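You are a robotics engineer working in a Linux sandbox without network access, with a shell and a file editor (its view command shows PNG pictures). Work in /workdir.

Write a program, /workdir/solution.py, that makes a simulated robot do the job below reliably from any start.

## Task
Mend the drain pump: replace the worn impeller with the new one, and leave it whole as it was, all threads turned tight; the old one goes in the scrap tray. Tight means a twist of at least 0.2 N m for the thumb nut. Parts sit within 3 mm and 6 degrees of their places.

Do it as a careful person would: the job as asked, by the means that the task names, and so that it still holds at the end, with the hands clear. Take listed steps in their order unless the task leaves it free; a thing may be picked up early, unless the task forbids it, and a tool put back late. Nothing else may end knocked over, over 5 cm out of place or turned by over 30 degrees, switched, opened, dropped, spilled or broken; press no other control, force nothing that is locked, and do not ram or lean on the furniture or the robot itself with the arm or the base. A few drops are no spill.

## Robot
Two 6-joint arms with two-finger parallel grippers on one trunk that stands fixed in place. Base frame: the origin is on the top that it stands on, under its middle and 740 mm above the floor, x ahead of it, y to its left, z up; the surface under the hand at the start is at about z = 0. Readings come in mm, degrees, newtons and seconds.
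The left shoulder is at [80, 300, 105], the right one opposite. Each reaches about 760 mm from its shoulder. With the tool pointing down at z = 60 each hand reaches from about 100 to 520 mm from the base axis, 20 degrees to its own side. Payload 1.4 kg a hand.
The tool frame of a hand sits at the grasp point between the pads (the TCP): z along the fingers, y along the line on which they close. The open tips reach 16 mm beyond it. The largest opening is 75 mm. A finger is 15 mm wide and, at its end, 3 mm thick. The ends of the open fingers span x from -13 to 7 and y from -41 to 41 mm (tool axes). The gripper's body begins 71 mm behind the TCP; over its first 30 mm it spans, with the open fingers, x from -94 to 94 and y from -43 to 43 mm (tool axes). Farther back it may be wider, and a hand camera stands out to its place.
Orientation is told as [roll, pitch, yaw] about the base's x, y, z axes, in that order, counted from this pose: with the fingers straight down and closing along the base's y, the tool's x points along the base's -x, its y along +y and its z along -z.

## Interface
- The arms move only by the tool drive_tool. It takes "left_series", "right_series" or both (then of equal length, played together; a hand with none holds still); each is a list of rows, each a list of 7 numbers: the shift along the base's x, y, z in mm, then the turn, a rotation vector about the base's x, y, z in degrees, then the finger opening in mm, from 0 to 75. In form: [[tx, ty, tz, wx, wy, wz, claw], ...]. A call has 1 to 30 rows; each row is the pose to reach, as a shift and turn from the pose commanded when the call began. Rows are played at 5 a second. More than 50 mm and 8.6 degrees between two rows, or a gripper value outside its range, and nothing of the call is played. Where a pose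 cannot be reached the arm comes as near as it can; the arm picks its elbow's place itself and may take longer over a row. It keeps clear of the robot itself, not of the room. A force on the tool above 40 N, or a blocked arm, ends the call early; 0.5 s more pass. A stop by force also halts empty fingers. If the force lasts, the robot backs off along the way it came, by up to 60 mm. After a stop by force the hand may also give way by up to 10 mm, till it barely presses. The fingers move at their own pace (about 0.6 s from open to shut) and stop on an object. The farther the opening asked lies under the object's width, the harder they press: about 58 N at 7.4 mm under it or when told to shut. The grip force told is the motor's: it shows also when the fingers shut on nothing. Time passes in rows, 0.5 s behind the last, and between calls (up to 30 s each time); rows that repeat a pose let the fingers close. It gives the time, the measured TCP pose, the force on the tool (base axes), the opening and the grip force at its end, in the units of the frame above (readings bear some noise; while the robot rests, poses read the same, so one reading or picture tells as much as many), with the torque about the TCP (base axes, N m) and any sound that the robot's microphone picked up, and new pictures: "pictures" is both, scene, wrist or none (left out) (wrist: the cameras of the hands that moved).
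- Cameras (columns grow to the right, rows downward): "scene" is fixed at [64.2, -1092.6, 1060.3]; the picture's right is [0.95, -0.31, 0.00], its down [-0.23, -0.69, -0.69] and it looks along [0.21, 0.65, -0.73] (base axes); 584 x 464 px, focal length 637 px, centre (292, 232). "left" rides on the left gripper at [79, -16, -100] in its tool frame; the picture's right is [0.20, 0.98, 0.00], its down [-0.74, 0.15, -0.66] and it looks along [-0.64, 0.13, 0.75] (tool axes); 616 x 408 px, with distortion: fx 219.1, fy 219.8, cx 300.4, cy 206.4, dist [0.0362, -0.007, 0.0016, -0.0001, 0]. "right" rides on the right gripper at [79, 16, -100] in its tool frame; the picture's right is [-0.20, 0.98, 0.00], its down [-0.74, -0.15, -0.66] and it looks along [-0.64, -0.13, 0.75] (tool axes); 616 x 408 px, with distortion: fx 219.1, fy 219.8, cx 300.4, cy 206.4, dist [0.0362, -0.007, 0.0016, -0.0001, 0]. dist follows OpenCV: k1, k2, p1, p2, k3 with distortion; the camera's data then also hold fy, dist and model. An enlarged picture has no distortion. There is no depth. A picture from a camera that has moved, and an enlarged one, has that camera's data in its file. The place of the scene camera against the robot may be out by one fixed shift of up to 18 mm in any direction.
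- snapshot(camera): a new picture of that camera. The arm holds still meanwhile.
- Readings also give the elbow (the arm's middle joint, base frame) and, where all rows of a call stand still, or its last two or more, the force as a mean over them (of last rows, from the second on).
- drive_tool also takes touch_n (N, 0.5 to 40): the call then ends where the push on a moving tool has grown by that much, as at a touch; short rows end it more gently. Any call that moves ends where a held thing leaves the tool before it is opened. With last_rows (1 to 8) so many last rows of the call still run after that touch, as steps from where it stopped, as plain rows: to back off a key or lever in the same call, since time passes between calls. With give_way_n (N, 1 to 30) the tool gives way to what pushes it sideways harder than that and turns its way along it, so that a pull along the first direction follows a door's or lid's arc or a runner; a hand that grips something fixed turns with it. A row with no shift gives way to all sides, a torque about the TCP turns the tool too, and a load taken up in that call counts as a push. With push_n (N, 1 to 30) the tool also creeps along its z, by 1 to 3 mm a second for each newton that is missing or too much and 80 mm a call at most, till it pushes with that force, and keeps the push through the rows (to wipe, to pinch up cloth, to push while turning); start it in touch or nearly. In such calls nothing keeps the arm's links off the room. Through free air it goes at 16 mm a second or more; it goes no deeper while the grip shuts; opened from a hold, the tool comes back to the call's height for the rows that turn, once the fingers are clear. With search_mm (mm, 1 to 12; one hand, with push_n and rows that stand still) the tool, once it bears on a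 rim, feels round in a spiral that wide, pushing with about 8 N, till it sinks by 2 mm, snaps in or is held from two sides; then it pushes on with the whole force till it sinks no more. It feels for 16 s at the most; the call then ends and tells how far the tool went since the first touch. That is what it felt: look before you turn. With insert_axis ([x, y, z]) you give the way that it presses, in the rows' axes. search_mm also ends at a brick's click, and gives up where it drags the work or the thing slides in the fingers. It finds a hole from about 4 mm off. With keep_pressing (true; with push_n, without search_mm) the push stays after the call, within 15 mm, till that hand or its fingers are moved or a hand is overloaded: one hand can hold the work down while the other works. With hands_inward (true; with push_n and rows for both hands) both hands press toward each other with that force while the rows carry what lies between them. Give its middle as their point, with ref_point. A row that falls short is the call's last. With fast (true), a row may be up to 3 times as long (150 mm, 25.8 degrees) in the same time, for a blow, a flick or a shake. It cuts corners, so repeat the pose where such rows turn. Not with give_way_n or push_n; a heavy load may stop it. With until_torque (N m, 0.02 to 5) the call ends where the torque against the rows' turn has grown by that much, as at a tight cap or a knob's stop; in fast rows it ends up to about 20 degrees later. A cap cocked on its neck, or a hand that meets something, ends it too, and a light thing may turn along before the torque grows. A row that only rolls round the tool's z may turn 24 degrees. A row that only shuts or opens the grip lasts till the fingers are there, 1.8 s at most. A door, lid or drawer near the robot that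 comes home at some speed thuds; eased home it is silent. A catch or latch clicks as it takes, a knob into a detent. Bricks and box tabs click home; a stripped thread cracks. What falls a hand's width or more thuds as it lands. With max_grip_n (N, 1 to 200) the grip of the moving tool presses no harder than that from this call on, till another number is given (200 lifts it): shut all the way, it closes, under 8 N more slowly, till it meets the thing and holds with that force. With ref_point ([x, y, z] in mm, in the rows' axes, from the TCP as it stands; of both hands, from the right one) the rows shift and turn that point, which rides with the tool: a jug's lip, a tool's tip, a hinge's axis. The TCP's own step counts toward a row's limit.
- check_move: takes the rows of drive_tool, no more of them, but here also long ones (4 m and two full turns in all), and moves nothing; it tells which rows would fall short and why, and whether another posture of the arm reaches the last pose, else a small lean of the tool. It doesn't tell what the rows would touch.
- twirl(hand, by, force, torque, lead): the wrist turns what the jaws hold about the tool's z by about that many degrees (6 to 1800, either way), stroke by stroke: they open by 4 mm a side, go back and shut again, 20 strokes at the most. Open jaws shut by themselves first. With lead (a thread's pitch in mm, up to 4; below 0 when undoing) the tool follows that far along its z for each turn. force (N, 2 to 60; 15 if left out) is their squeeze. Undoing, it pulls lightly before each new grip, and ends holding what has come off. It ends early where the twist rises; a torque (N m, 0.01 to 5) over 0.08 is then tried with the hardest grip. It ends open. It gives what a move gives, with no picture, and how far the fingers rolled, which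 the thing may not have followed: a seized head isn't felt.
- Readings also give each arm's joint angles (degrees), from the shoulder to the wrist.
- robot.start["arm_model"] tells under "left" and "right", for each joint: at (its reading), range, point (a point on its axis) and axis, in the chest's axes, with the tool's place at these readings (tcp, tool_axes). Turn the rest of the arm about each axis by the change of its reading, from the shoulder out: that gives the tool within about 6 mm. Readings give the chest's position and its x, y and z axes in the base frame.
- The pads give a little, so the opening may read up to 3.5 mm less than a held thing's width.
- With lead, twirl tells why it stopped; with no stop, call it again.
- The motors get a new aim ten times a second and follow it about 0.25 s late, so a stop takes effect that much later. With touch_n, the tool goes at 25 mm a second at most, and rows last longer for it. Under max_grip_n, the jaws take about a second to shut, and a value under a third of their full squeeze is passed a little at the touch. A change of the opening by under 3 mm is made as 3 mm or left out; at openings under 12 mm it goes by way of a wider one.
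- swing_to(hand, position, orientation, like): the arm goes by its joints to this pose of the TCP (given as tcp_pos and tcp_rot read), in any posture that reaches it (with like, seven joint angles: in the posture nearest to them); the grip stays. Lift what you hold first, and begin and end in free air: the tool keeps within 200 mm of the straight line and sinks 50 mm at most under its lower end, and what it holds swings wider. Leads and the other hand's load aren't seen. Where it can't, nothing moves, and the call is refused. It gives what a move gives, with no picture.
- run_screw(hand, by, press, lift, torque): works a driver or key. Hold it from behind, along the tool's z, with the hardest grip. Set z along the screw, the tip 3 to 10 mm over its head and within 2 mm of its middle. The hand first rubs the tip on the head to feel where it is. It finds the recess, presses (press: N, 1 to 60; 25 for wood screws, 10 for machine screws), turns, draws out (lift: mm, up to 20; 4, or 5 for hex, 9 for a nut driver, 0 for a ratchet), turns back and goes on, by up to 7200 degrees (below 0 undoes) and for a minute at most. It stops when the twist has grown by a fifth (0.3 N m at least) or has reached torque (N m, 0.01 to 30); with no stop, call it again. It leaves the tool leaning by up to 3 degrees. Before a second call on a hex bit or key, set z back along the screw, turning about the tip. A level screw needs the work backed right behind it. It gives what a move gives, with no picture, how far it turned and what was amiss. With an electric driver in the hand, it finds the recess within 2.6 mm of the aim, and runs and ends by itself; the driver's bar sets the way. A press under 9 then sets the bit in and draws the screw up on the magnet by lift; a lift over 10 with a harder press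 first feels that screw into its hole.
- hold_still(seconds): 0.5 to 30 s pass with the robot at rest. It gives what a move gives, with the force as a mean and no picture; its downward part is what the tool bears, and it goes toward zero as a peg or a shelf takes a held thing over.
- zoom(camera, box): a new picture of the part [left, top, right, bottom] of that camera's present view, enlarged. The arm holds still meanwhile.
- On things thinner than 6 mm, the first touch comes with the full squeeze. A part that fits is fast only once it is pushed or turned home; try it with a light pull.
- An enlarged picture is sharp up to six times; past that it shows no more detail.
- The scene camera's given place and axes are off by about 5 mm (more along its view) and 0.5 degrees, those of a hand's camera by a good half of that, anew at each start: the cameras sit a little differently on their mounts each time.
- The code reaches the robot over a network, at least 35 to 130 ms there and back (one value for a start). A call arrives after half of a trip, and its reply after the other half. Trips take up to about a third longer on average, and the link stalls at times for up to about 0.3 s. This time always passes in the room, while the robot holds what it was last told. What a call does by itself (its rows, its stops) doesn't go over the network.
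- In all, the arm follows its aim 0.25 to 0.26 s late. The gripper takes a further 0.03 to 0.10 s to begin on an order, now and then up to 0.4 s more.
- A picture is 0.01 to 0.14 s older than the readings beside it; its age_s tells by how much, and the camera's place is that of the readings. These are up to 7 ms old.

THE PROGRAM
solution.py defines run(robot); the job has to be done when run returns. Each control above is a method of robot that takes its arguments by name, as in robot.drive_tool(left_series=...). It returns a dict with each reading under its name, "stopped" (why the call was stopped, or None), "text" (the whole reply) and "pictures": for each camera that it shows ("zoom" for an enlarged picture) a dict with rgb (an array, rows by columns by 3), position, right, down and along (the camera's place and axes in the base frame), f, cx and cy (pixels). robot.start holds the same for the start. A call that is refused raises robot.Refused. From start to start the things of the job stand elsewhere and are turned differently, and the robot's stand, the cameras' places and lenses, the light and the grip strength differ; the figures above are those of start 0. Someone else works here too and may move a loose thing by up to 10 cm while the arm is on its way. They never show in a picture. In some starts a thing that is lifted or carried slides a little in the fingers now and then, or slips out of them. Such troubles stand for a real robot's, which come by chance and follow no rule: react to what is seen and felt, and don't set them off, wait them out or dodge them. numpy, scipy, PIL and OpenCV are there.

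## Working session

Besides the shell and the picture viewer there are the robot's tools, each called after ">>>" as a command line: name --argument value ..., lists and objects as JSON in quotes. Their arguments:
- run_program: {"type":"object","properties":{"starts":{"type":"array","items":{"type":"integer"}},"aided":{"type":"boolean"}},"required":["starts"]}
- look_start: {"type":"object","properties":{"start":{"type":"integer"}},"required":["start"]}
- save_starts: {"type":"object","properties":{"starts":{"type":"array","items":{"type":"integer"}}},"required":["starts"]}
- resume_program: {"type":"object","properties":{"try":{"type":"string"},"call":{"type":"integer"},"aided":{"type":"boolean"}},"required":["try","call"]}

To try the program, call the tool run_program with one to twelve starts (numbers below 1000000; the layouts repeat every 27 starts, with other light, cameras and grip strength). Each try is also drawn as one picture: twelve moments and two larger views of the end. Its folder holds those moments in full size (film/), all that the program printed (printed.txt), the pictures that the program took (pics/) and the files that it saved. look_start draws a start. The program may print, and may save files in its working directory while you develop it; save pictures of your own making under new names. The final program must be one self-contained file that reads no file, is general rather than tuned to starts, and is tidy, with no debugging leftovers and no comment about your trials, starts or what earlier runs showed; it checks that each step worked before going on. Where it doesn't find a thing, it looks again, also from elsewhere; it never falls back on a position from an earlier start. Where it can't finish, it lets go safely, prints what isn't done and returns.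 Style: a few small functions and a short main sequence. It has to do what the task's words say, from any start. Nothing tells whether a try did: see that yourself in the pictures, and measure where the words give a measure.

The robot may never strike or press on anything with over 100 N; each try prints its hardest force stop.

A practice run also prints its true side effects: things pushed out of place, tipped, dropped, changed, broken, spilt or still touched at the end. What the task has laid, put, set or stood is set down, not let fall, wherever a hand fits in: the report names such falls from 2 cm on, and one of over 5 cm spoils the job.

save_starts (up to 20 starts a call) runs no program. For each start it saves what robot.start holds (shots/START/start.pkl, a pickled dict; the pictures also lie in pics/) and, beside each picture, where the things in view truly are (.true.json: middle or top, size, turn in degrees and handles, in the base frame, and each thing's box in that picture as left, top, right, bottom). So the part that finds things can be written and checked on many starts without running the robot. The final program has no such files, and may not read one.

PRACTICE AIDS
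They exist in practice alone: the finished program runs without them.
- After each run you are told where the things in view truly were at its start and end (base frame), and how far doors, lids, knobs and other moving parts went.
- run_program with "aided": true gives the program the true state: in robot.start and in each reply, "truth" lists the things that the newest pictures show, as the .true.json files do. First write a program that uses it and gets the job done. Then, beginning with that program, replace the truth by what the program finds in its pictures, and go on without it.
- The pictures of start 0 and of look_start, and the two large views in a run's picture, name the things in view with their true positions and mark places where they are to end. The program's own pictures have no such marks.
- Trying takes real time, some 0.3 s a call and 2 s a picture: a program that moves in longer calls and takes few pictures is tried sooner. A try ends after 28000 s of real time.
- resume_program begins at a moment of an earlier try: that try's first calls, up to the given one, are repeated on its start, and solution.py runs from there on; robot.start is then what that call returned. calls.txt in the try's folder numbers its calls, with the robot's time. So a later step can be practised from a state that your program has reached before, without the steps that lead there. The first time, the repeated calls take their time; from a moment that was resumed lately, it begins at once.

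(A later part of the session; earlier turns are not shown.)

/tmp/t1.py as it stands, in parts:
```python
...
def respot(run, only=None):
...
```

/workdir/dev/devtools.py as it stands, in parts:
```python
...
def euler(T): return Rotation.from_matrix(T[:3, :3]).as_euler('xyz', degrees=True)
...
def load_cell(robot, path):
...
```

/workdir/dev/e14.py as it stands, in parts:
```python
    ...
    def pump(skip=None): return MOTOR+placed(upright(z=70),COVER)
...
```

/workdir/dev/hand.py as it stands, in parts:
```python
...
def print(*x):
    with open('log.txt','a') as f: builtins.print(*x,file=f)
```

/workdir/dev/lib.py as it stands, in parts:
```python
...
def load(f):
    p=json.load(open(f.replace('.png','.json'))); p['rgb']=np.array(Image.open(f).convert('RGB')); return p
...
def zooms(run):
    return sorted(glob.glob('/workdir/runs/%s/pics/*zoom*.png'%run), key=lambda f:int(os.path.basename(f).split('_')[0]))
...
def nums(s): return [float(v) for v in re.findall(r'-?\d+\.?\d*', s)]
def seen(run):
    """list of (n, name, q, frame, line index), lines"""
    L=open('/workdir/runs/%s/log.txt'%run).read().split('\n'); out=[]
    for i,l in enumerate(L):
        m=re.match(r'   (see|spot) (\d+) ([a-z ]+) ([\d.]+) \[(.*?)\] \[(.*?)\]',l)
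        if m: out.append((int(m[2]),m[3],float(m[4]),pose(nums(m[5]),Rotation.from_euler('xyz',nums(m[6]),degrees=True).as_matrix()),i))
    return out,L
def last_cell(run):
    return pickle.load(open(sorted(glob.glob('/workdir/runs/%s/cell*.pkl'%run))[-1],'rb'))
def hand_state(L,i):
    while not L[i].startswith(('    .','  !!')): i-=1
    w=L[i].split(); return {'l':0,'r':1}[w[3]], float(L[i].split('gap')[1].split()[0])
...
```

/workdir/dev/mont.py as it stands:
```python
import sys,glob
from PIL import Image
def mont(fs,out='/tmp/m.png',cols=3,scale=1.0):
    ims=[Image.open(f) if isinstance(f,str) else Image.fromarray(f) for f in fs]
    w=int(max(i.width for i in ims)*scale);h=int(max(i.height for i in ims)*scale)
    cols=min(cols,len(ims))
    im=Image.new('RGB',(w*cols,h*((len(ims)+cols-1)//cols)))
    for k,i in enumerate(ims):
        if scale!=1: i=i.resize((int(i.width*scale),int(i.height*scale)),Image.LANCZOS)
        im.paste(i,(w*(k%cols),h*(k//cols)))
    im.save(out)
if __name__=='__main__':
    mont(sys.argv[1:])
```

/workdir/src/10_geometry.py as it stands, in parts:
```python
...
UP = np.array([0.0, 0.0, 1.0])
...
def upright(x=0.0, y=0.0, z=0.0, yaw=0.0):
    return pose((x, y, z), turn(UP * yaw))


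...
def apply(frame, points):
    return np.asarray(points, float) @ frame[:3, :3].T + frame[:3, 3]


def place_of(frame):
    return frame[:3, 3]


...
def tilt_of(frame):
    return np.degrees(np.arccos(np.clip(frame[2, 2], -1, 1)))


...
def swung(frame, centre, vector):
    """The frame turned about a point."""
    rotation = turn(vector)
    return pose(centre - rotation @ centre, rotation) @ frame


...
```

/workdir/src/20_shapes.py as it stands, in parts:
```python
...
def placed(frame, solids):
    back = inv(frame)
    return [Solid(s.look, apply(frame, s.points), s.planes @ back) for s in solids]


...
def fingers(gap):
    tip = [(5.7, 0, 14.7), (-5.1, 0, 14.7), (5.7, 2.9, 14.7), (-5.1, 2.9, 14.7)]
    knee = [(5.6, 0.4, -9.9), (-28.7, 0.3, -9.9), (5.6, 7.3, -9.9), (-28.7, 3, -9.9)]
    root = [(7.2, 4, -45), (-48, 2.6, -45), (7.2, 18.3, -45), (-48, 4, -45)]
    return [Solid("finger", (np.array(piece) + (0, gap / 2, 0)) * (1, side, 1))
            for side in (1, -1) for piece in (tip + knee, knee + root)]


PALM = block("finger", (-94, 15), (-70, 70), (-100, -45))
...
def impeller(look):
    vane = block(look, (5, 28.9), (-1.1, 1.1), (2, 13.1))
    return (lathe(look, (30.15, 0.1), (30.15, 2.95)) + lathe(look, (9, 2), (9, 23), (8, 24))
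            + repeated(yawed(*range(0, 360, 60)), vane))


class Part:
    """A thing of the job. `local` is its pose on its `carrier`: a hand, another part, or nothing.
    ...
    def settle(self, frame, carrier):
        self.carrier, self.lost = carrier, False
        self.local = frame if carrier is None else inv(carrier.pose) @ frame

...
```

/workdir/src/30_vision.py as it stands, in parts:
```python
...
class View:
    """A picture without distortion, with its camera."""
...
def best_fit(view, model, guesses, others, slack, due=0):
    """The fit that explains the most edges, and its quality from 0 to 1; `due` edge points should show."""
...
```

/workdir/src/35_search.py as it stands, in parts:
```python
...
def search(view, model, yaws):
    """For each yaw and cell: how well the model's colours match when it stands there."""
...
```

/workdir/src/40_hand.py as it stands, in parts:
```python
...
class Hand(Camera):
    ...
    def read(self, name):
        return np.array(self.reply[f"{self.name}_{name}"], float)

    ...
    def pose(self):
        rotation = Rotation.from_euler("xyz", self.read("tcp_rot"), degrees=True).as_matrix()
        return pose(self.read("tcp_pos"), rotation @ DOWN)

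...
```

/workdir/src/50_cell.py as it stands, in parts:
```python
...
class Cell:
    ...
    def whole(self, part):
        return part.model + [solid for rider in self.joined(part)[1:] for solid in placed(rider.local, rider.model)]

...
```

```bash
cd /workdir && cat > dev/respot.py <<'EOF'
# refit logged spots with variants: respot.py pos|neg runs...
exec(open('/workdir/dev/lib.py').read())
def note(*x): pass
def mark(*x): pass
def spots(run):
    S,L=seen(run); Z=zooms(run)
    try: data=last_cell(run)
    except IndexError: return
    cell=load_cell(None,sorted(glob.glob('/workdir/runs/%s/cell*.pkl'%run))[0])
    first_step=[i for i,l in enumerate(L) if l.startswith('STEP')][0]
    for n,name,q,frame,i in S:
        if not L[i].startswith('   spot'): continue
        if name=='pump' and i>first_step: continue
        t=nums(L[i].split('(')[-1]) if '(' in L[i] else None
        j=i
        while not L[j].startswith('   candidate'): j-=1
        place=np.array(nums(L[j])[:3])
        p=load(Z[n-1]); scene=abs(p['position'][2]-1060)<60
        h,gap=hand_state(L,i); c=data['cams'][2 if scene else h]; v=View(p,c['correction'])
        body=[] if scene else placed(v.camera@inv(c['mount']@c['correction']),fingers(gap)+PALM)
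        part={p.name:p for p in cell.parts}[name]
        if name=='pump':
            for r in (cell.cover,cell.worn,*cell.nuts): r.settle(cell.pump.pose@r.seat,cell.pump)
        true=t is not None and norm(np.array(t[:2])-frame[:2,3])<(50 if part.radius<40 else 70)
        yield dict(run=run,n=n,name=name,q=q,frame=frame,true=true,t=t,place=place,v=v,body=body,part=part,model=cell.whole(part),scene=scene)
if __name__=='__main__':
    for run in sys.argv[1:]:
        for s in spots(run):
            if s['true'] or s['q']>.35: print(run,s['n'],s['name'],'scene' if s['scene'] else 'hand',s['true'],s['q'],'dist %.0f'%norm(s['place']-place_of(s['v'].camera)),s['t'])
EOF
python3 dev/respot.py $(cd runs; ls -d 040_* 041_* 042_*) > /tmp/spots.txt 2>&1; wc -l /tmp/spots.txt; awk '/True/ && $(NF-7)+0<0.7' /tmp/spots.txt | head -5; python3 - <<'EOF'
import re
rows=[l for l in open('/tmp/spots.txt')]
def q(l): return float(re.search(r'(True|False) ([\d.]+)',l)[2])
print('POS low'); print(''.join(l for l in rows if 'True' in l and q(l)<.72))
print('NEG high'); print(''.join(l for l in rows if 'False' in l and q(l)>.45))
EOF
```

```text
292 /tmp/spots.txt
040_start140 11 scrap tray hand True 0.69 dist 489 [395.0, -99.0, 14.0, -111.0, 0.0]
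040_start140 52 thumb nut hand True 0.37 dist 322 [439.0, -406.0, 13.0, -4.0, 159.0]
040_start140 53 thumb nut hand True 0.13 dist 433 [439.0, -406.0, 13.0, -4.0, 159.0]
040_start140 54 thumb nut hand True 0.47 dist 426 [439.0, -406.0, 13.0, -4.0, 159.0]
040_start140 56 thumb nut hand True 0.69 dist 1654 [439.0, -406.0, 13.0, -4.0, 159.0]
POS low
040_start140 11 scrap tray hand True 0.69 dist 489 [395.0, -99.0, 14.0, -111.0, 0.0]
040_start140 52 thumb nut hand True 0.37 dist 322 [439.0, -406.0, 13.0, -4.0, 159.0]
040_start140 53 thumb nut hand True 0.13 dist 433 [439.0, -406.0, 13.0, -4.0, 159.0]
040_start140 54 thumb nut hand True 0.47 dist 426 [439.0, -406.0, 13.0, -4.0, 159.0]
040_start140 56 thumb nut hand True 0.69 dist 1654 [439.0, -406.0, 13.0, -4.0, 159.0]
040_start140 222 thumb nut hand True 0.63 dist 266 [439.0, -407.0, 12.0, -1.0, 161.0]
040_start140 223 thumb nut hand True 0.07 dist 433 [439.0, -407.0, 12.0, -1.0, 161.0]
040_start140 224 thumb nut hand True 0.49 dist 428 [439.0, -407.0, 12.0, -1.0, 161.0]
040_start140 227 thumb nut hand True 0.71 dist 1654 [439.0, -407.0, 12.0, -1.0, 161.0]
040_start140 230 thumb nut hand True 0.61 dist 242 [439.0, -407.0, 12.0, -1.0, 161.0]
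040_start140 231 thumb nut hand True 0.47 dist 428 [439.0, -407.0, 12.0, -1.0, 161.0]
040_start140 232 thumb nut hand True 0.46 dist 426 [439.0, -407.0, 12.0, -1.0, 161.0]
040_start140 238 thumb nut hand True 0.5 dist 185 [439.0, -407.0, 12.0, -1.0, 161.0]
040_start140 241 thumb nut hand True 0.61 dist 429 [439.0, -407.0, 12.0, -1.0, 161.0]
040_start140 242 thumb nut hand True 0.47 dist 425 [439.0, -407.0, 12.0, -1.0, 161.0]
040_start140 244 thumb nut hand True 0.71 dist 1654 [439.0, -407.0, 12.0, -1.0, 161.0]
040_start140 247 thumb nut hand True 0.58 dist 429 [439.0, -407.0, 12.0, -1.0, 161.0]
040_start140 248 thumb nut hand True 0.42 dist 423 [439.0, -407.0, 12.0, -1.0, 161.0]
040_start140 251 thumb nut hand True 0.69 dist 1654 [439.0, -407.0, 12.0, -1.0, 161.0]
040_start140 254 thumb nut hand True 0.65 dist 244 [439.0, -407.0, 12.0, -1.0, 161.0]
040_start140 258 thumb nut hand True 0.52 dist 176 [439.0, -407.0, 12.0, -1.0, 161.0]
040_start140 259 thumb nut hand True 0.31 dist 429 [439.0, -407.0, 12.0, -1.0, 161.0]
040_start140 260 thumb nut hand True 0.47 dist 424 [439.0, -407.0, 12.0, -1.0, 161.0]
040_start140 266 thumb nut hand True 0.5 dist 184 [439.0, -407.0, 12.0, -1.0, 161.0]
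040_start140 267 thumb nut hand True 0.62 dist 429 [439.0, -407.0, 12.0, -1.0, 161.0]
040_start140 268 thumb nut hand True 0.44 dist 425 [439.0, -407.0, 12.0, -1.0, 161.0]
040_start140 273 thumb nut hand True 0.5 dist 185 [439.0, -407.0, 12.0, -1.0, 161.0]
040_start140 274 thumb nut hand True 0.59 dist 429 [439.0, -407.0, 12.0, -1.0, 161.0]
040_start140 275 thumb nut hand True 0.46 dist 425 [439.0, -407.0, 12.0, -1.0, 161.0]
040_start140 277 thumb nut hand True 0.71 dist 1654 [439.0, -407.0, 12.0, -1.0, 161.0]
040_start141 8 scrap tray hand True 0.66 dist 489 [387.0, -143.0, 14.0, -62.0, 0.0]
040_start145 3 scrap tray hand True 0.46 dist 443 [224.0, -88.0, 14.0, -29.0, 0.0]
040_start147 4 scrap tray hand True 0.28 dist 490 [475.0, -25.0, 14.0, -69.0, 0.0]
040_start151 3 scrap tray hand True 0.28 dist 346 [302.0, 163.0, 14.0, 19.0, 0.0]
040_start151 152 thumb nut hand True 0.33 dist 521 [217.0, -5.0, 99.0, 9.0, 0.0]
040_start156 4 new impeller hand True 0.69 dist 461 [342.0, -22.0, 12.0, -67.0, 0.0]
040_start158 7 pump hand True 0.65 dist 481 [382.0, -119.0, 51.0, -135.0, 0.0]
040_start159 2 pump hand True 0.16 dist 356 [279.0, 35.0, 51.0, -166.0, 0.0]
040_start159 12 scrap tray hand True 0.61 dist 488 [560.0, -76.0, 14.0, -176.0, 0.0]
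041_start140 9 scrap tray hand True 0.71 dist 492 [395.0, -99.0, 14.0, -111.0, 0.0]
041_start140 100 new impeller hand True 0.06 dist 210 [193.0, -355.0, 12.0, 28.0, 0.0]
041_start140 116 new impeller hand True 0.4 dist 616 [193.0, -355.0, 12.0, 28.0, 0.0]
041_start140 202 thumb nut hand True 0.69 dist 337 [101.0, -61.0, 9.0, -25.0, 180.0]
041_start147 4 scrap tray hand True 0.21 dist 490 [475.0, -25.0, 14.0, -69.0, 0.0]
041_start147 5 scrap tray hand True 0.19 dist 490 [475.0, -25.0, 14.0, -69.0, 0.0]
041_start147 11 scrap tray hand True 0.61 dist 490 [475.0, -25.0, 14.0, -69.0, 0.0]
041_start147 12 scrap tray hand True 0.3 dist 489 [475.0, -25.0, 14.0, -69.0, 0.0]
041_start147 17 scrap tray hand True 0.38 dist 464 [475.0, -25.0, 14.0, -69.0, 0.0]
041_start147 63 thumb nut hand True 0.65 dist 212 [199.0, 112.0, 9.0, 150.0, 180.0]
041_start147 96 scrap tray hand True 0.59 dist 212 [475.0, -25.0, 14.0, -69.0, 0.0]
041_start147 97 scrap tray hand True 0.57 dist 213 [475.0, -25.0, 14.0, -69.0, 0.0]
041_start147 99 scrap tray hand True 0.51 dist 467 [475.0, -25.0, 14.0, -69.0, 0.0]
041_start147 102 scrap tray hand True 0.33 dist 447 [475.0, -25.0, 14.0, -69.0, 0.0]
041_start147 103 scrap tray hand True 0.35 dist 406 [475.0, -25.0, 14.0, -69.0, 0.0]
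041_start147 104 scrap tray hand True 0.19 dist 484 [475.0, -25.0, 14.0, -69.0, 0.0]
041_start147 105 scrap tray hand True 0.5 dist 478 [475.0, -25.0, 14.0, -69.0, 0.0]
041_start147 106 scrap tray hand True 0.45 dist 444 [475.0, -25.0, 14.0, -69.0, 0.0]
041_start147 107 scrap tray hand True 0.13 dist 500 [475.0, -25.0, 14.0, -69.0, 0.0]
041_start147 209 thumb nut hand True 0.67 dist 216 [323.0, 155.0, 13.0, -31.0, 90.0]
041_start151 3 scrap tray hand True 0.24 dist 346 [302.0, 163.0, 14.0, 19.0, 0.0]
041_start163 19 new impeller hand True 0.67 dist 449 [466.0, -344.0, 12.0, -158.0, 0.0]
041_start165 3 scrap tray hand True 0.37 dist 464 [310.0, -64.0, 14.0, -87.0, 0.0]
041_start165 5 scrap tray hand True 0.24 dist 435 [310.0, -64.0, 14.0, -87.0, 0.0]
041_start165 17 new impeller hand True 0.07 dist 386 [402.0, -433.0, 12.0, -9.0, 0.0]
041_start5 11 scrap tray hand True 0.71 dist 492 [395.0, -99.0, 14.0, -111.0, 0.0]
041_start5 131 thumb nut hand True 0.48 dist 505 [462.0, -736.0, 13.0, -110.0, 90.0]
041_start5 221 thumb nut hand True 0.69 dist 564 [462.0, -736.0, 13.0, -110.0, 90.0]
041_start5 225 thumb nut hand True 0.57 dist 556 [462.0, -736.0, 13.0, -110.0, 90.0]
041_start5 228 thumb nut hand True 0.7 dist 1446 [462.0, -736.0, 13.0, -110.0, 90.0]
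041_start5 233 thumb nut hand True 0.69 dist 563 [462.0, -736.0, 13.0, -110.0, 90.0]
041_start68 86 scrap tray hand True 0.33 dist 275 [307.0, -112.0, 14.0, -121.0, 0.0]
041_start68 87 scrap tray hand True 0.66 dist 262 [307.0, -112.0, 14.0, -121.0, 0.0]
041_start76 3 scrap tray hand True 0.32 dist 490 [413.0, -125.0, 14.0, -82.0, 0.0]
041_start76 9 scrap tray hand True 0.58 dist 490 [413.0, -125.0, 14.0, -82.0, 0.0]
041_start76 10 scrap tray hand True 0.37 dist 458 [413.0, -125.0, 14.0, -82.0, 0.0]
041_start79 2 scrap tray hand True 0.31 dist 482 [361.0, -79.0, 14.0, -109.0, 0.0]
041_start79 3 scrap tray hand True 0.56 dist 454 [361.0, -79.0, 14.0, -109.0, 0.0]
041_start79 90 new impeller hand True 0.58 dist 228 [143.0, -380.0, 12.0, -52.0, 0.0]
041_start79 109 new impeller hand True 0.69 dist 676 [143.0, -380.0, 12.0, -52.0, 0.0]
042_start147 4 scrap tray hand True 0.21 dist 490 [475.0, -25.0, 14.0, -69.0, 0.0]
042_start147 10 scrap tray hand True 0.65 dist 490 [475.0, -25.0, 14.0, -69.0, 0.0]
042_start167 11 scrap tray hand True 0.65 dist 483 [395.0, -99.0, 14.0, -111.0, 0.0]
042_start168 8 scrap tray hand True 0.62 dist 489 [387.0, -143.0, 14.0, -62.0, 0.0]
042_start168 9 scrap tray hand True 0.59 dist 488 [387.0, -143.0, 14.0, -62.0, 0.0]
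042_start170 15 new impeller hand True 0.51 dist 445 [457.0, -404.0, 12.0, 27.0, 0.0]
042_start172 3 scrap tray hand True 0.21 dist 468 [224.0, -88.0, 14.0, -29.0, 0.0]
042_start172 89 cover hand True 0.23 dist 337 [297.0, 132.0, 96.0, 47.0, 0.0]
042_start172 91 cover hand True 0.28 dist 361 [297.0, 132.0, 96.0, 47.0, 0.0]
042_start172 93 cover hand True 0.27 dist 327 [297.0, 132.0, 96.0, 47.0, 0.0]
042_start172 96 cover hand True 0.32 dist 380 [297.0, 132.0, 96.0, 47.0, 0.0]
042_start172 99 cover hand True 0.26 dist 341 [297.0, 132.0, 96.0, 47.0, 0.0]
042_start172 104 cover hand True 0.26 dist 466 [297.0, 132.0, 96.0, 47.0, 0.0]
042_start172 106 cover hand True 0.33 dist 434 [297.0, 132.0, 96.0, 47.0, 0.0]
042_start172 109 cover hand True 0.27 dist 1074 [297.0, 132.0, 96.0, 47.0, 0.0]
042_start173 3 scrap tray hand True 0.45 dist 466 [365.0, -61.0, 14.0, -81.0, 0.0]
042_start173 202 thumb nut hand True 0.66 dist 309 [239.0, -376.0, 9.0, 68.0, 180.0]
042_start173 208 thumb nut hand True 0.53 dist 232 [192.0, -380.0, 9.0, 48.0, 180.0]
042_start173 216 thumb nut scene True 0.58 dist 1146 [441.0, -285.0, 99.0, -148.0, 0.0]
042_start173 221 thumb nut hand True 0.49 dist 314 [192.0, -380.0, 9.0, 48.0, 180.0]
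042_start173 225 thumb nut scene True 0.59 dist 1146 [441.0, -285.0, 99.0, -148.0, 0.0]
042_start173 228 thumb nut hand True 0.59 dist 316 [192.0, -380.0, 9.0, 48.0, 180.0]
042_start173 234 thumb nut scene True 0.58 dist 1146 [441.0, -285.0, 99.0, -148.0, 0.0]
042_start173 239 thumb nut hand True 0.57 dist 315 [192.0, -380.0, 9.0, 48.0, 180.0]
042_start173 243 thumb nut scene True 0.57 dist 1146 [441.0, -285.0, 99.0, -148.0, 0.0]
042_start173 246 thumb nut hand True 0.67 dist 315 [192.0, -380.0, 9.0, 48.0, 180.0]
042_start174 4 scrap tray hand True 0.18 dist 486 [475.0, -25.0, 14.0, -69.0, 0.0]
042_start174 15 new impeller hand True 0.47 dist 329 [366.0, -333.0, 12.0, -79.0, 0.0]
042_start79 2 scrap tray hand True 0.33 dist 482 [361.0, -79.0, 14.0, -109.0, 0.0]
042_start79 3 scrap tray hand True 0.54 dist 454 [361.0, -79.0, 14.0, -109.0, 0.0]
042_start79 115 cover hand True 0.61 dist 242 [224.0, -535.0, 26.0, -115.0, 0.0]
042_start79 118 cover hand True 0.46 dist 377 [224.0, -535.0, 26.0, -115.0, 0.0]

NEG high
040_start140 4 scrap tray hand False 0.49 dist 473 None
040_start144 72 thumb nut hand False 0.86 dist 275 None
040_start144 182 thumb nut hand False 0.83 dist 333 None
041_start140 4 scrap tray hand False 0.49 dist 473 None
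041_start5 4 scrap tray hand False 0.49 dist 469 None
041_start79 14 new impeller hand False 0.79 dist 304 [188.0, -411.0, 12.0, -53.0, 0.0]
042_start167 4 scrap tray hand False 0.5 dist 467 None
042_start173 251 thumb nut hand False 0.78 dist 233 None
042_start79 14 new impeller hand False 0.78 dist 303 [188.0, -411.0, 12.0, -53.0, 0.0]
```

```bash
cd /workdir && cat > /tmp/t6.py <<'EOF'
__name__='x'
exec(open('/workdir/dev/respot.py').read())
import time
for run in sys.argv[1:]:
    k=0
    for s in spots(run):
        if s['q']<.2 and not s['true']: continue
        if s['true'] and s['q']>.8: continue
        if run=='040_start140' and s['n']>245: continue
        if not s['true']:
            k+=1
            if k>6: continue
        part,v,place=s['part'],s['v'],s['place']; eye=place_of(v.camera); yaws=range(0,part.period,15)
        size=part.radius*v.f/norm(place-eye); out=[]; t0=time.time()
        for share,tilt in ((1,2),(1,5),(1.1,5),(.9,5)):
            g=[upright(*(eye+share*(place-eye)),yaw)@a for yaw in yaws for a in part.attitudes]
            f,q=best_fit(v,s['model'],g,s['body'],(max(12,.35*part.radius),12,tilt,8),due=.9*size/share)
            out.append('%.2f z%4.0f t%3.0f'%(q,f[2,3],tilt_of(f)))
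        print(run,'%3d'%s['n'],'%-13s'%s['name'],'T' if s['true'] else 'F','d%4.0f'%norm(place-eye),' | '.join(out),s['t'] and s['t'][4],'%.0fs'%(time.time()-t0),flush=True)
EOF
(python3 /tmp/t6.py 042_start169 042_start170 042_start173 042_start174 042_start79 042_start147 042_start168 > /tmp/a.txt 2>&1 &) ; python3 /tmp/t6.py 040_start140 040_start159 041_start147 041_start165 041_start76 041_start68 041_start140 041_start79 > /tmp/b.txt 2>&1; sleep 20; cat /tmp/a.txt /tmp/b.txt
```

```text
042_start170   9 scrap tray    T d 489 0.76 z   5 t  3 | 0.61 z   0 t  5 | 0.78 z -17 t  4 | 0.57 z  29 t  8 0.0 1s
042_start170  15 new impeller  T d 445 0.51 z  -6 t  2 | 0.51 z  -6 t  2 | 0.34 z -28 t  3 | 0.30 z  27 t  4 0.0 1s
042_start173   3 scrap tray    T d 466 0.45 z   2 t  1 | 0.42 z   3 t  1 | 0.86 z -30 t  4 | 0.58 z  28 t 15 0.0 1s
042_start173  12 new impeller  F d 397 0.24 z  12 t  1 | 0.25 z   7 t  2 | 0.17 z -23 t  2 | 0.28 z  33 t  2 0.0 1s
042_start173  16 new impeller  T d 444 0.80 z  12 t  2 | 0.78 z  11 t  2 | 0.38 z -23 t  5 | 0.78 z  14 t  1 0.0 1s
042_start173 201 thumb nut     F d 438 0.31 z  21 t162 | 0.32 z  16 t176 | 0.32 z -11 t164 | 0.36 z  50 t164 0.0 2s
042_start173 202 thumb nut     T d 309 0.66 z  -4 t  0 | 0.77 z  19 t177 | 0.80 z  16 t174 | 0.45 z  37 t178 180.0 2s
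042_start173 208 thumb nut     T d 232 0.53 z  15 t 90 | 0.80 z  26 t175 | 0.80 z  24 t173 | 0.79 z  27 t175 180.0 2s
042_start173 209 thumb nut     F d 507 0.38 z  14 t 90 | 0.34 z  26 t162 | 0.34 z -14 t 90 | 0.36 z  44 t 89 0.0 2s
042_start173 210 thumb nut     F d 402 0.24 z  31 t162 | 0.29 z  22 t162 | 0.25 z   2 t162 | 0.47 z  49 t179 0.0 2s
042_start173 211 thumb nut     F d 422 0.35 z  30 t162 | 0.38 z  30 t162 | 0.34 z  -7 t 90 | 0.40 z  50 t161 0.0 2s
042_start173 212 thumb nut     F d 615 0.30 z  21 t 90 | 0.31 z  21 t 90 | 0.28 z   5 t163 | 0.32 z  56 t162 0.0 2s
042_start173 216 thumb nut     T d1146 0.58 z  23 t162 | 0.63 z  24 t159 | 0.38 z -84 t164 | 0.90 z 101 t  2 0.0 2s
042_start173 221 thumb nut     T d 314 0.49 z  -5 t  0 | 0.54 z  17 t180 | 0.60 z -12 t161 | 0.46 z  45 t180 180.0 2s
042_start173 225 thumb nut     T d1146 0.59 z  23 t162 | 0.64 z  24 t159 | 0.35 z -84 t162 | 0.89 z 101 t  2 0.0 2s
042_start173 228 thumb nut     T d 316 0.59 z  -5 t  0 | 0.62 z  16 t162 | 0.68 z -11 t162 | 0.51 z  44 t180 180.0 2s
042_start173 234 thumb nut     T d1146 0.58 z  21 t162 | 0.63 z  25 t158 | 0.39 z -84 t162 | 0.89 z 102 t  2 0.0 2s
042_start173 239 thumb nut     T d 315 0.57 z  16 t162 | 0.57 z  16 t162 | 0.68 z -12 t161 | 0.49 z  44 t180 180.0 2s
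042_start173 243 thumb nut     T d1146 0.57 z  21 t162 | 0.66 z  24 t159 | 0.39 z -84 t163 | 0.89 z 102 t  2 0.0 1s
042_start173 246 thumb nut     T d 315 0.67 z  17 t162 | 0.68 z  16 t160 | 0.64 z -13 t161 | 0.51 z  23 t  0 180.0 2s
042_start174   2 pump          F d 431 0.18 z  -6 t  1 | 0.22 z   3 t  5 | 0.13 z -39 t  3 | 0.14 z  35 t  2 0.0 41s
042_start174   4 scrap tray    T d 486 0.22 z  12 t  1 | 0.22 z   9 t  4 | 0.14 z -20 t  1 | 0.48 z  39 t  4 0.0 2s
042_start174  15 new impeller  T d 329 0.52 z -14 t  1 | 0.90 z -16 t  9 | 0.92 z -18 t  6 | 0.85 z -14 t  9 0.0 1s
042_start174  16 new impeller  F d 490 0.20 z   8 t  0 | 0.21 z   8 t  1 | 0.15 z -24 t  1 | 0.30 z  35 t  1 0.0 1s
042_start79   2 scrap tray    T d 482 0.33 z -11 t  2 | 0.33 z  -6 t  3 | 0.35 z -27 t  3 | 0.33 z  19 t  9 0.0 2s
042_start79   3 scrap tray    T d 454 0.54 z   9 t  1 | 0.68 z  11 t  6 | 0.85 z -16 t  1 | 0.53 z  36 t  2 0.0 1s
042_start79   9 scrap tray    T d 469 0.78 z  -1 t  1 | 0.77 z  -1 t  1 | 0.78 z  -2 t  1 | 0.74 z  -1 t  0 0.0 1s
042_start79  14 new impeller  F d 303 0.78 z   2 t  1 | 0.82 z   2 t  4 | 0.93 z   1 t  5 | 0.83 z   2 t  4 0.0 0s
042_start79  84 scrap tray    T d 263 0.77 z   7 t  5 | 0.77 z   7 t  5 | 0.48 z -26 t  5 | 0.80 z  14 t  8 0.0 1s
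042_start79 115 cover         T d 242 0.61 z   1 t  1 | 0.86 z   1 t  7 | 0.88 z   1 t  7 | 0.85 z   1 t  7 0.0 4s
042_start79 118 cover         T d 377 0.46 z   3 t  0 | 0.51 z  19 t  7 | 0.39 z -20 t  7 | 0.90 z  19 t  7 0.0 4s
042_start79 120 cover         F d 510 0.33 z  -3 t  1 | 0.33 z  -7 t  0 | 0.36 z -14 t  2 | 0.24 z  27 t  5 0.0 5s
042_start79 121 cover         F d 391 0.21 z   8 t  0 | 0.22 z   7 t  2 | 0.23 z -29 t  1 | 0.20 z  21 t  2 0.0 4s
042_start79 122 cover         F d 359 0.24 z  12 t  1 | 0.25 z  10 t  2 | 0.26 z -20 t  3 | 0.23 z  31 t  3 0.0 4s
042_start79 123 cover         F d 588 0.38 z  14 t  0 | 0.44 z  14 t  4 | 0.45 z -27 t  3 | 0.41 z  40 t  3 0.0 5s
042_start79 126 cover         F d 378 0.24 z  -5 t  0 | 0.28 z  12 t  4 | 0.24 z -34 t  1 | 0.27 z  33 t  3 0.0 6s
042_start147   4 scrap tray    T d 490 0.28 z  15 t  2 | 0.23 z  10 t  3 | 0.12 z -16 t  1 | 0.52 z  39 t  4 0.0 1s
042_start147   5 new impeller  F d 418 0.20 z   2 t  1 | 0.21 z   3 t  2 | 0.16 z -23 t  1 | 0.19 z  26 t  4 0.0 1s
042_start147  10 scrap tray    T d 490 0.65 z   3 t  0 | 0.76 z  10 t  5 | 0.80 z  10 t  5 | 0.64 z  11 t  5 0.0 1s
042_start147  12 new impeller  F d 444 0.28 z   4 t  1 | 0.27 z   3 t  2 | 0.19 z -27 t  4 | 0.27 z  28 t  5 0.0 1s
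042_start147 163 thumb nut     T d 207 0.79 z  -8 t  1 | 0.93 z  -7 t  5 | 0.93 z  -7 t  5 | 0.92 z  -6 t  5 0.0 2s
042_start168   2 pump          F d 408 0.22 z  19 t  2 | 0.23 z  10 t  6 | 0.21 z -32 t  4 | 0.23 z  17 t  5 0.0 43s
042_start168   8 scrap tray    T d 489 0.63 z  -0 t  1 | 0.46 z   9 t  3 | 0.30 z -15 t  2 | 0.33 z  35 t 12 0.0 2s
042_start168   9 scrap tray    T d 488 0.62 z  -1 t  1 | 0.65 z   2 t  2 | 0.47 z -12 t  2 | 0.48 z  34 t  8 0.0 2s
042_start168 130 thumb nut     T d 280 0.74 z  23 t180 | 0.83 z  22 t175 | 0.78 z  20 t175 | 0.80 z  24 t174 180.0 2s
040_start140   3 scrap tray    F d 492 0.39 z -17 t  3 | 0.38 z  -5 t  6 | 0.39 z -29 t  1 | 0.34 z  22 t 11 None 1s
040_start140   4 scrap tray    F d 473 0.50 z   9 t  2 | 0.49 z   9 t  2 | 0.80 z -20 t  3 | 0.47 z  36 t  2 None 1s
040_start140  10 pump          F d 439 0.14 z   1 t  0 | 0.20 z  11 t  3 | 0.23 z -24 t  2 | 0.16 z  33 t  3 0.0 36s
040_start140  11 scrap tray    T d 489 0.69 z -15 t  2 | 0.69 z -15 t  2 | 0.77 z -15 t  2 | 0.51 z  22 t  8 0.0 1s
040_start140  20 pump          T d 431 0.78 z  -4 t  1 | 0.78 z  -4 t  1 | 0.78 z  -4 t  1 | 0.78 z  -4 t  1 0.0 43s
040_start140  51 thumb nut     F d 421 0.22 z  20 t 91 | 0.21 z  21 t 90 | 0.24 z -10 t163 | 0.38 z  58 t168 0.0 2s
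040_start140  52 thumb nut     T d 322 0.67 z  22 t161 | 0.79 z  25 t159 | 0.79 z  22 t159 | 0.71 z  28 t160 159.0 2s
040_start140  53 thumb nut     T d 433 0.13 z  13 t 90 | 0.19 z  24 t161 | 0.29 z  -8 t159 | 0.41 z  53 t161 159.0 2s
040_start140  54 thumb nut     T d 426 0.56 z  22 t162 | 0.73 z  20 t158 | 0.62 z   6 t161 | 0.34 z  37 t 93 159.0 2s
040_start140  55 thumb nut     F d 537 0.35 z  23 t180 | 0.36 z  23 t179 | 0.26 z -15 t 90 | 0.44 z  52 t161 0.0 2s
040_start140  56 thumb nut     T d1654 0.69 z   3 t  0 | 0.69 z  25 t163 | 0.54 z-109 t  1 | 0.47 z 138 t160 159.0 1s
040_start140 222 thumb nut     T d 266 0.77 z  22 t162 | 0.78 z  22 t162 | 0.76 z  21 t162 | 0.74 z  23 t160 161.0 2s
040_start140 223 thumb nut     T d 433 0.26 z  24 t162 | 0.28 z  23 t163 | 0.11 z -19 t 90 | 0.21 z  51 t160 161.0 2s
040_start140 224 thumb nut     T d 428 0.74 z  19 t161 | 0.72 z  20 t160 | 0.64 z   7 t162 | 0.36 z  37 t 94 161.0 1s
040_start140 225 thumb nut     F d 542 0.37 z  19 t162 | 0.35 z  20 t162 | 0.28 z  -8 t162 | 0.39 z  55 t163 0.0 1s
040_start140 227 thumb nut     T d1654 0.73 z  24 t162 | 0.73 z  24 t161 | 0.56 z -98 t 90 | 0.40 z 128 t 90 161.0 1s
040_start140 230 thumb nut     T d 242 0.74 z  24 t162 | 0.84 z  25 t163 | 0.66 z   9 t162 | 0.84 z  27 t163 161.0 1s
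040_start140 231 thumb nut     T d 428 0.47 z  23 t180 | 0.47 z  24 t177 | 0.37 z  -7 t 91 | 0.22 z  28 t  1 161.0 2s
040_start140 232 thumb nut     T d 426 0.72 z  19 t161 | 0.76 z  20 t160 | 0.63 z   6 t163 | 0.34 z  36 t 86 161.0 1s
040_start140 235 thumb nut     T d1654 0.73 z  24 t162 | 0.75 z  25 t162 | 0.56 z -98 t 90 | 0.42 z 128 t 90 161.0 1s
040_start140 238 thumb nut     T d 185 0.71 z  23 t162 | 0.75 z  22 t158 | 0.68 z  22 t162 | 0.77 z  23 t157 161.0 2s
040_start140 241 thumb nut     T d 429 0.65 z  24 t162 | 0.64 z  24 t164 | 0.48 z   3 t162 | 0.33 z  45 t 89 161.0 2s
040_start140 242 thumb nut     T d 425 0.71 z  19 t161 | 0.74 z  20 t159 | 0.64 z   7 t163 | 0.33 z  38 t 85 161.0 2s
040_start140 244 thumb nut     T d1654 0.73 z  24 t162 | 0.73 z  24 t161 | 0.52 z -98 t 90 | 0.38 z 128 t 90 161.0 1s
040_start159   2 pump          T d 356 0.10 z -10 t  0 | 0.11 z -11 t  2 | 0.10 z -40 t  2 | 0.14 z   9 t  4 0.0 46s
040_start159  12 scrap tray    T d 488 0.58 z  -7 t  3 | 0.58 z  -6 t  3 | 0.63 z -13 t  2 | 0.48 z  29 t 10 0.0 1s
040_start159  16 scrap tray    T d 491 0.75 z  -9 t  3 | 0.71 z  -8 t  3 | 0.80 z -17 t  2 | 0.54 z  27 t 10 0.0 1s
041_start147   2 pump          F d 420 0.19 z  -9 t  0 | 0.23 z -15 t  2 | 0.18 z -40 t  2 | 0.27 z  22 t  4 0.0 30s
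041_start147   4 scrap tray    T d 490 0.21 z  12 t  1 | 0.23 z   9 t  3 | 0.12 z -14 t  3 | 0.42 z  42 t  3 0.0 1s
041_start147   5 scrap tray    T d 490 0.22 z  12 t  1 | 0.23 z  10 t  4 | 0.06 z -24 t  1 | 0.28 z  49 t  1 0.0 1s
041_start147   6 new impeller  F d 419 0.18 z   2 t  0 | 0.17 z   2 t  1 | 0.16 z -24 t  3 | 0.15 z  31 t  1 0.0 0s
041_start147  11 scrap tray    T d 490 0.68 z   7 t  3 | 0.75 z  10 t  5 | 0.77 z   6 t  3 | 0.68 z  11 t  5 0.0 1s
041_start147  12 scrap tray    T d 489 0.30 z  14 t  1 | 0.56 z  16 t  1 | 0.32 z -16 t  3 | 0.36 z  35 t  5 0.0 1s
041_start147  14 new impeller  F d 439 0.22 z   9 t  2 | 0.28 z   7 t  2 | 0.24 z -22 t  2 | 0.27 z  32 t  4 0.0 1s
041_start147  17 scrap tray    T d 464 0.38 z  -0 t  0 | 0.39 z   0 t  3 | 0.87 z -40 t  7 | 0.34 z  27 t  1 0.0 2s
041_start147  63 thumb nut     T d 212 0.65 z  15 t162 | 0.74 z  21 t176 | 0.71 z  14 t160 | 0.76 z  22 t175 180.0 2s
041_start147  96 scrap tray    T d 212 0.60 z  -5 t  1 | 0.70 z  -6 t  5 | 0.77 z  -8 t  6 | 0.68 z  -5 t  4 0.0 1s
041_start147  97 scrap tray    T d 213 0.57 z  -6 t  1 | 0.71 z  -5 t  4 | 0.70 z  -6 t  5 | 0.70 z  -5 t  4 0.0 2s
041_start147  98 scrap tray    F d 255 0.23 z  -4 t  2 | 0.26 z   3 t  7 | 0.27 z -11 t  7 | 0.25 z  10 t  8 0.0 2s
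041_start147  99 scrap tray    T d 467 0.51 z -25 t  1 | 0.39 z -10 t  2 | 0.86 z -39 t  7 | 0.35 z  27 t  3 0.0 2s
041_start147 100 scrap tray    F d 421 0.36 z   4 t  2 | 0.61 z  -3 t 14 | 0.85 z -39 t  7 | 0.56 z  23 t 18 0.0 2s
041_start147 102 scrap tray    T d 447 0.33 z -11 t  2 | 0.37 z  -2 t  4 | 0.81 z -42 t  8 | 0.56 z  11 t 17 0.0 1s
041_start147 103 scrap tray    T d 406 0.35 z   8 t  4 | 0.62 z  -4 t 14 | 0.81 z -41 t  8 | 0.28 z  27 t  4 0.0 1s
041_start147 104 scrap tray    T d 484 0.19 z  -4 t  0 | 0.19 z  -6 t  5 | 0.30 z -43 t  7 | 0.14 z  24 t  3 0.0 1s
041_start147 105 scrap tray    T d 478 0.50 z  -0 t  1 | 0.76 z -11 t 11 | 0.82 z -37 t  6 | 0.41 z  25 t  4 0.0 1s
041_start147 106 scrap tray    T d 444 0.46 z   6 t  1 | 0.73 z  -5 t 12 | 0.77 z -30 t  8 | 0.32 z  26 t 11 0.0 1s
041_start147 107 scrap tray    T d 500 0.19 z  -4 t  0 | 0.29 z  -7 t  7 | 0.14 z -32 t  2 | 0.24 z  29 t  2 0.0 1s
041_start147 209 thumb nut     T d 216 0.67 z  10 t 91 | 0.72 z   7 t 85 | 0.66 z   9 t 91 | 0.74 z   8 t 84 90.0 2s
041_start147 215 thumb nut     T d 187 0.73 z   3 t 90 | 0.74 z   4 t 93 | 0.75 z   3 t 93 | 0.74 z   4 t 93 90.0 2s
041_start165   3 scrap tray    T d 464 0.37 z   5 t  1 | 0.37 z   5 t  5 | 0.46 z -25 t  7 | 0.40 z  34 t  5 0.0 1s
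041_start165   5 scrap tray    T d 435 0.24 z   7 t  0 | 0.78 z   9 t  5 | 0.79 z -19 t  6 | 0.19 z  34 t  0 0.0 1s
041_start165  11 scrap tray    T d 433 0.78 z -12 t  1 | 0.74 z  -8 t  3 | 0.70 z -22 t  3 | 0.63 z  16 t  8 0.0 1s
041_start165  14 new impeller  F d 363 0.22 z   8 t  0 | 0.24 z   5 t  2 | 0.14 z -22 t  2 | 0.23 z  28 t  3 0.0 0s
041_start165  17 new impeller  T d 386 0.07 z  -1 t  0 | 0.10 z  -1 t  0 | 0.05 z -29 t  1 | 0.14 z  27 t  3 0.0 0s
041_start76   3 scrap tray    T d 490 0.32 z   8 t  0 | 0.37 z  -3 t 10 | 0.38 z -21 t  4 | 0.33 z  33 t  1 0.0 1s
041_start76   9 scrap tray    T d 490 0.58 z -19 t  2 | 0.56 z -14 t  5 | 0.63 z -24 t  3 | 0.40 z  20 t 14 0.0 1s
041_start76  10 scrap tray    T d 458 0.38 z  14 t  2 | 0.38 z  14 t  2 | 0.57 z -19 t  2 | 0.33 z  41 t  3 0.0 1s
041_start76  11 new impeller  F d 405 0.24 z   7 t  0 | 0.20 z   9 t  1 | 0.18 z -23 t  2 | 0.23 z  33 t  2 0.0 0s
041_start76  17 new impeller  T d 414 0.75 z   2 t  2 | 0.75 z   2 t  2 | 0.72 z   1 t  1 | 0.78 z   6 t  3 0.0 1s
041_start68  10 scrap tray    T d 491 0.81 z  20 t  4 | 0.83 z  20 t  4 | 0.63 z -13 t  5 | 0.79 z  24 t  5 0.0 1s
041_start68  86 scrap tray    T d 275 0.33 z  -6 t  0 | 0.34 z  -5 t  1 | 0.33 z -10 t  5 | 0.35 z   0 t  5 0.0 2s
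041_start68  87 scrap tray    T d 262 0.66 z  -2 t  3 | 0.67 z  -2 t  3 | 0.66 z  -2 t  4 | 0.66 z  -1 t  3 0.0 2s
041_start140   3 scrap tray    F d 492 0.39 z -17 t  3 | 0.39 z  -4 t  6 | 0.39 z -28 t  1 | 0.34 z  20 t 11 None 1s
041_start140   4 scrap tray    F d 473 0.50 z   9 t  2 | 0.48 z   9 t  2 | 0.79 z -20 t  3 | 0.47 z  36 t  2 None 1s
041_start140   9 scrap tray    T d 492 0.67 z  -9 t  2 | 0.68 z  -8 t  2 | 0.77 z -16 t  2 | 0.50 z  22 t  8 0.0 1s
041_start140  18 pump          T d 430 0.78 z  -4 t  1 | 0.78 z  -4 t  1 | 0.78 z  -4 t  1 | 0.78 z  -4 t  1 0.0 31s
041_start140  19 new impeller  T d 313 0.77 z  -4 t  1 | 0.77 z  -4 t  2 | 0.73 z -17 t  5 | 0.37 z  25 t  4 0.0 1s
041_start140  67 thumb nut     T d 341 0.76 z  25 t180 | 0.81 z  25 t177 | 0.83 z  25 t177 | 0.69 z  33 t160 180.0 2s
041_start140  99 new impeller  F d 494 0.23 z  13 t  0 | 0.35 z   5 t  9 | 0.33 z -14 t  7 | 0.27 z  29 t  1 0.0 1s
041_start140 100 new impeller  T d 210 0.06 z   0 t  0 | 0.04 z   1 t  0 | 0.05 z -19 t  0 | 0.06 z  20 t  0 0.0 0s
041_start140 101 new impeller  F d 603 0.20 z   7 t  0 | 0.21 z   6 t  1 | 0.20 z -24 t  4 | 0.19 z  33 t  2 0.0 0s
041_start140 104 new impeller  F d 537 0.30 z   6 t  0 | 0.27 z   8 t  4 | 0.32 z -20 t  1 | 0.23 z  33 t  4 0.0 0s
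041_start140 105 new impeller  F d 587 0.28 z -17 t  1 | 0.30 z -18 t  1 | 0.27 z -41 t  3 | 0.22 z  13 t  2 0.0 0s
041_start140 116 new impeller  T d 616 0.39 z   3 t  0 | 0.56 z  -2 t  7 | 0.72 z -24 t  3 | 0.35 z  34 t  4 0.0 1s
041_start140 202 thumb nut     T d 337 0.69 z   2 t  0 | 0.76 z  25 t176 | 0.40 z  -5 t162 | 0.78 z  28 t174 180.0 2s
041_start79   2 scrap tray    T d 482 0.31 z -11 t  2 | 0.31 z  -6 t  3 | 0.34 z -27 t  4 | 0.40 z  22 t 13 0.0 1s
041_start79   3 scrap tray    T d 454 0.56 z   9 t  1 | 0.78 z  11 t  7 | 0.85 z -16 t  1 | 0.34 z  35 t  3 0.0 1s
041_start79   9 scrap tray    T d 462 0.78 z  -2 t  0 | 0.78 z  -2 t  1 | 0.79 z  -2 t  1 | 0.65 z   8 t  3 0.0 1s
041_start79  14 new impeller  F d 304 0.79 z   2 t  1 | 0.90 z   2 t  5 | 0.93 z   1 t  5 | 0.92 z   2 t  4 0.0 0s
041_start79  90 new impeller  T d 228 0.58 z  -5 t  3 | 0.93 z  -4 t  7 | 0.92 z  -4 t  7 | 0.93 z  -3 t  8 0.0 1s
041_start79  96 new impeller  F d 553 0.32 z   7 t  1 | 0.30 z   6 t  1 | 0.23 z -23 t  3 | 0.26 z  37 t  1 0.0 1s
041_start79  98 new impeller  F d 577 0.22 z  12 t  0 | 0.21 z   8 t  3 | 0.35 z -18 t  5 | 0.21 z  40 t  2 0.0 0s
041_start79  99 new impeller  F d 588 0.20 z   5 t  1 | 0.19 z   6 t  2 | 0.22 z -23 t  1 | 0.19 z  35 t  0 0.0 0s
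041_start79 101 new impeller  F d 563 0.21 z   6 t  0 | 0.22 z   5 t  2 | 0.23 z -24 t  2 | 0.22 z  36 t  2 0.0 0s
041_start79 105 new impeller  F d 609 0.26 z  14 t  1 | 0.21 z   8 t  1 | 0.22 z -18 t  2 | 0.34 z  40 t  1 0.0 1s
041_start79 109 new impeller  T d 676 0.69 z   2 t  3 | 0.70 z   2 t  3 | 0.51 z -23 t  3 | 0.48 z  28 t  9 0.0 1s
```

```bash
cd /workdir && cat > /tmp/t7.py <<'EOF'
__name__='x'
exec(open('/workdir/dev/respot.py').read())
E=[]
for run in sys.argv[1:]:
    S,L=seen(run)
    for s in spots(run):
        if s['q']<.65 or not s['t']: continue
        eye=place_of(s['v'].camera); f=s['frame']
        if eye[2]>700: continue
        low=apply(f,np.vstack([x.points for x in s['part'].model]))[:,2].min() if s['name']=='thumb nut' else f[2,3]
        a=np.cross(UP,place_of(f)-eye); g=swung(f,eye,np.degrees(low)*a/(a@a+100**2))
        nxt=[x for x in S if x[0]>s['n'] and x[1]==s['name'] and x[2]>.55 and L[x[4]].startswith('   see') and norm(x[3][:2,3]-f[:2,3])<80]
        t=np.array([*s['t'][:2],0.])
        c=place_of(nxt[0][3]) if nxt else t*np.nan
        if s['name']=='thumb nut': continue
        E.append([abs(low),norm(place_of(f)-t),norm(place_of(g)-t),norm(place_of(f)-c),norm(place_of(g)-c)])
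        if abs(low)>12: print(run,s['n'],s['name'],'low %.0f'%low,np.round(E[-1][1:]))
E=np.array(E); print(len(E),np.nanmean(E,0)); print(np.nanmean(E[E[:,0]>12],0))
EOF
python3 /tmp/t7.py $(cd runs; ls -d 040_* 041_* 042_*)
```

```text
040_start140 11 scrap tray low -15 [19. 22. 21. 25.]
040_start147 9 pump low 18 [25.  7. 25. 29.]
040_start147 15 new impeller low -19 [27.  7. 17. 13.]
040_start148 6 new impeller low -14 [26. 23. 34. 35.]
041_start140 9 scrap tray low -15 [19. 22. 22. 26.]
041_start147 10 pump low 18 [25.  7. 25. 29.]
041_start147 18 scrap tray low -40 [51. 34. 53. 53.]
041_start147 19 new impeller low -18 [27.  7. 18. 13.]
041_start164 7 pump low 14 [24. 10. 39. 29.]
041_start164 12 new impeller low 17 [24.  6. 17.  4.]
041_start5 11 scrap tray low -16 [20. 22. 22. 26.]
041_start68 10 scrap tray low 21 [49. 33. 50. 34.]
041_start68 15 new impeller low -12 [22. 11. 23. 12.]
041_start76 16 scrap tray low -15 [16. 18. 14. 17.]
041_start79 16 pump low 20 [41. 32. 31. 38.]
042_start147 9 pump low 18 [25.  7. 26. 29.]
042_start147 15 new impeller low -19 [27.  7. 20. 13.]
042_start173 10 scrap tray low -30 [31. 16. 33. 19.]
042_start173 16 new impeller low 12 [22. 10. 22. 14.]
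042_start174 9 pump low 18 [25.  7. 26. 29.]
042_start79 16 pump low 20 [42. 32. 32. 38.]
117 [ 6.9 17.3 14.1 16.2 15.4]
[18.6 28.  16.1 27.2 25.1]
```

```bash
cd /workdir && cat > /tmp/t8.py <<'EOF'
exec(open('/workdir/dev/lib.py').read())
def note(*x): pass
run='042_start169'; S,L=seen(run); Z=zooms(run); ims=[]
part=Part("new impeller", impeller("white"), 60, 22, 18, 15)
for n in (12,23):
    place=np.array([375.,-545,0]); yaws=range(0,60,15)
    for share,tilt in ((1,2),(1,5),(1.1,5),(.9,5)):
        v=View(load(Z[n-1])); eye=place_of(v.camera); size=part.radius*v.f/norm(place-eye)
        f,q=best_fit(v,part.model,[upright(*(eye+share*(place-eye)),yaw) for yaw in yaws],[],(12,12,tilt,8),due=.9*size/share)
        print(n,share,tilt,round(q,2),place_of(f),euler(f),norm(place-eye)); ims.append(v.im)
mont(ims,cols=4)
EOF
python3 /tmp/t8.py
```

```text
12 1 2 0.36 [ 377.  -545.8    5.4] [ 0.6 -1.2 24.8] 415.4248187097155
12 1 5 0.72 [ 395.2 -554.6  -17.5] [ 6.7 -1.9 27.5] 415.4248187097155
12 1.1 5 0.77 [ 398.1 -556.2  -20.5] [ 6.1 -2.1 27.1] 415.4248187097155
12 0.9 5 0.3 [ 353.6 -534.6   31.1] [-1.2  1.7 -0. ] 415.4248187097155
23 1 2 0.45 [ 384.2 -546.    -3.8] [ 1.9 -0.4 31.6] 414.5500934748418
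23 1 5 0.72 [ 395.8 -551.4  -16. ] [ 6.9 -1.9 29.8] 414.5500934748418
23 1.1 5 0.75 [ 400.2 -553.7  -20.5] [ 6.  -2.7 32.1] 414.5500934748418
23 0.9 5 0.36 [ 354.2 -532.4   26.9] [ 9.9  2.1 40.8] 414.5500934748418
```

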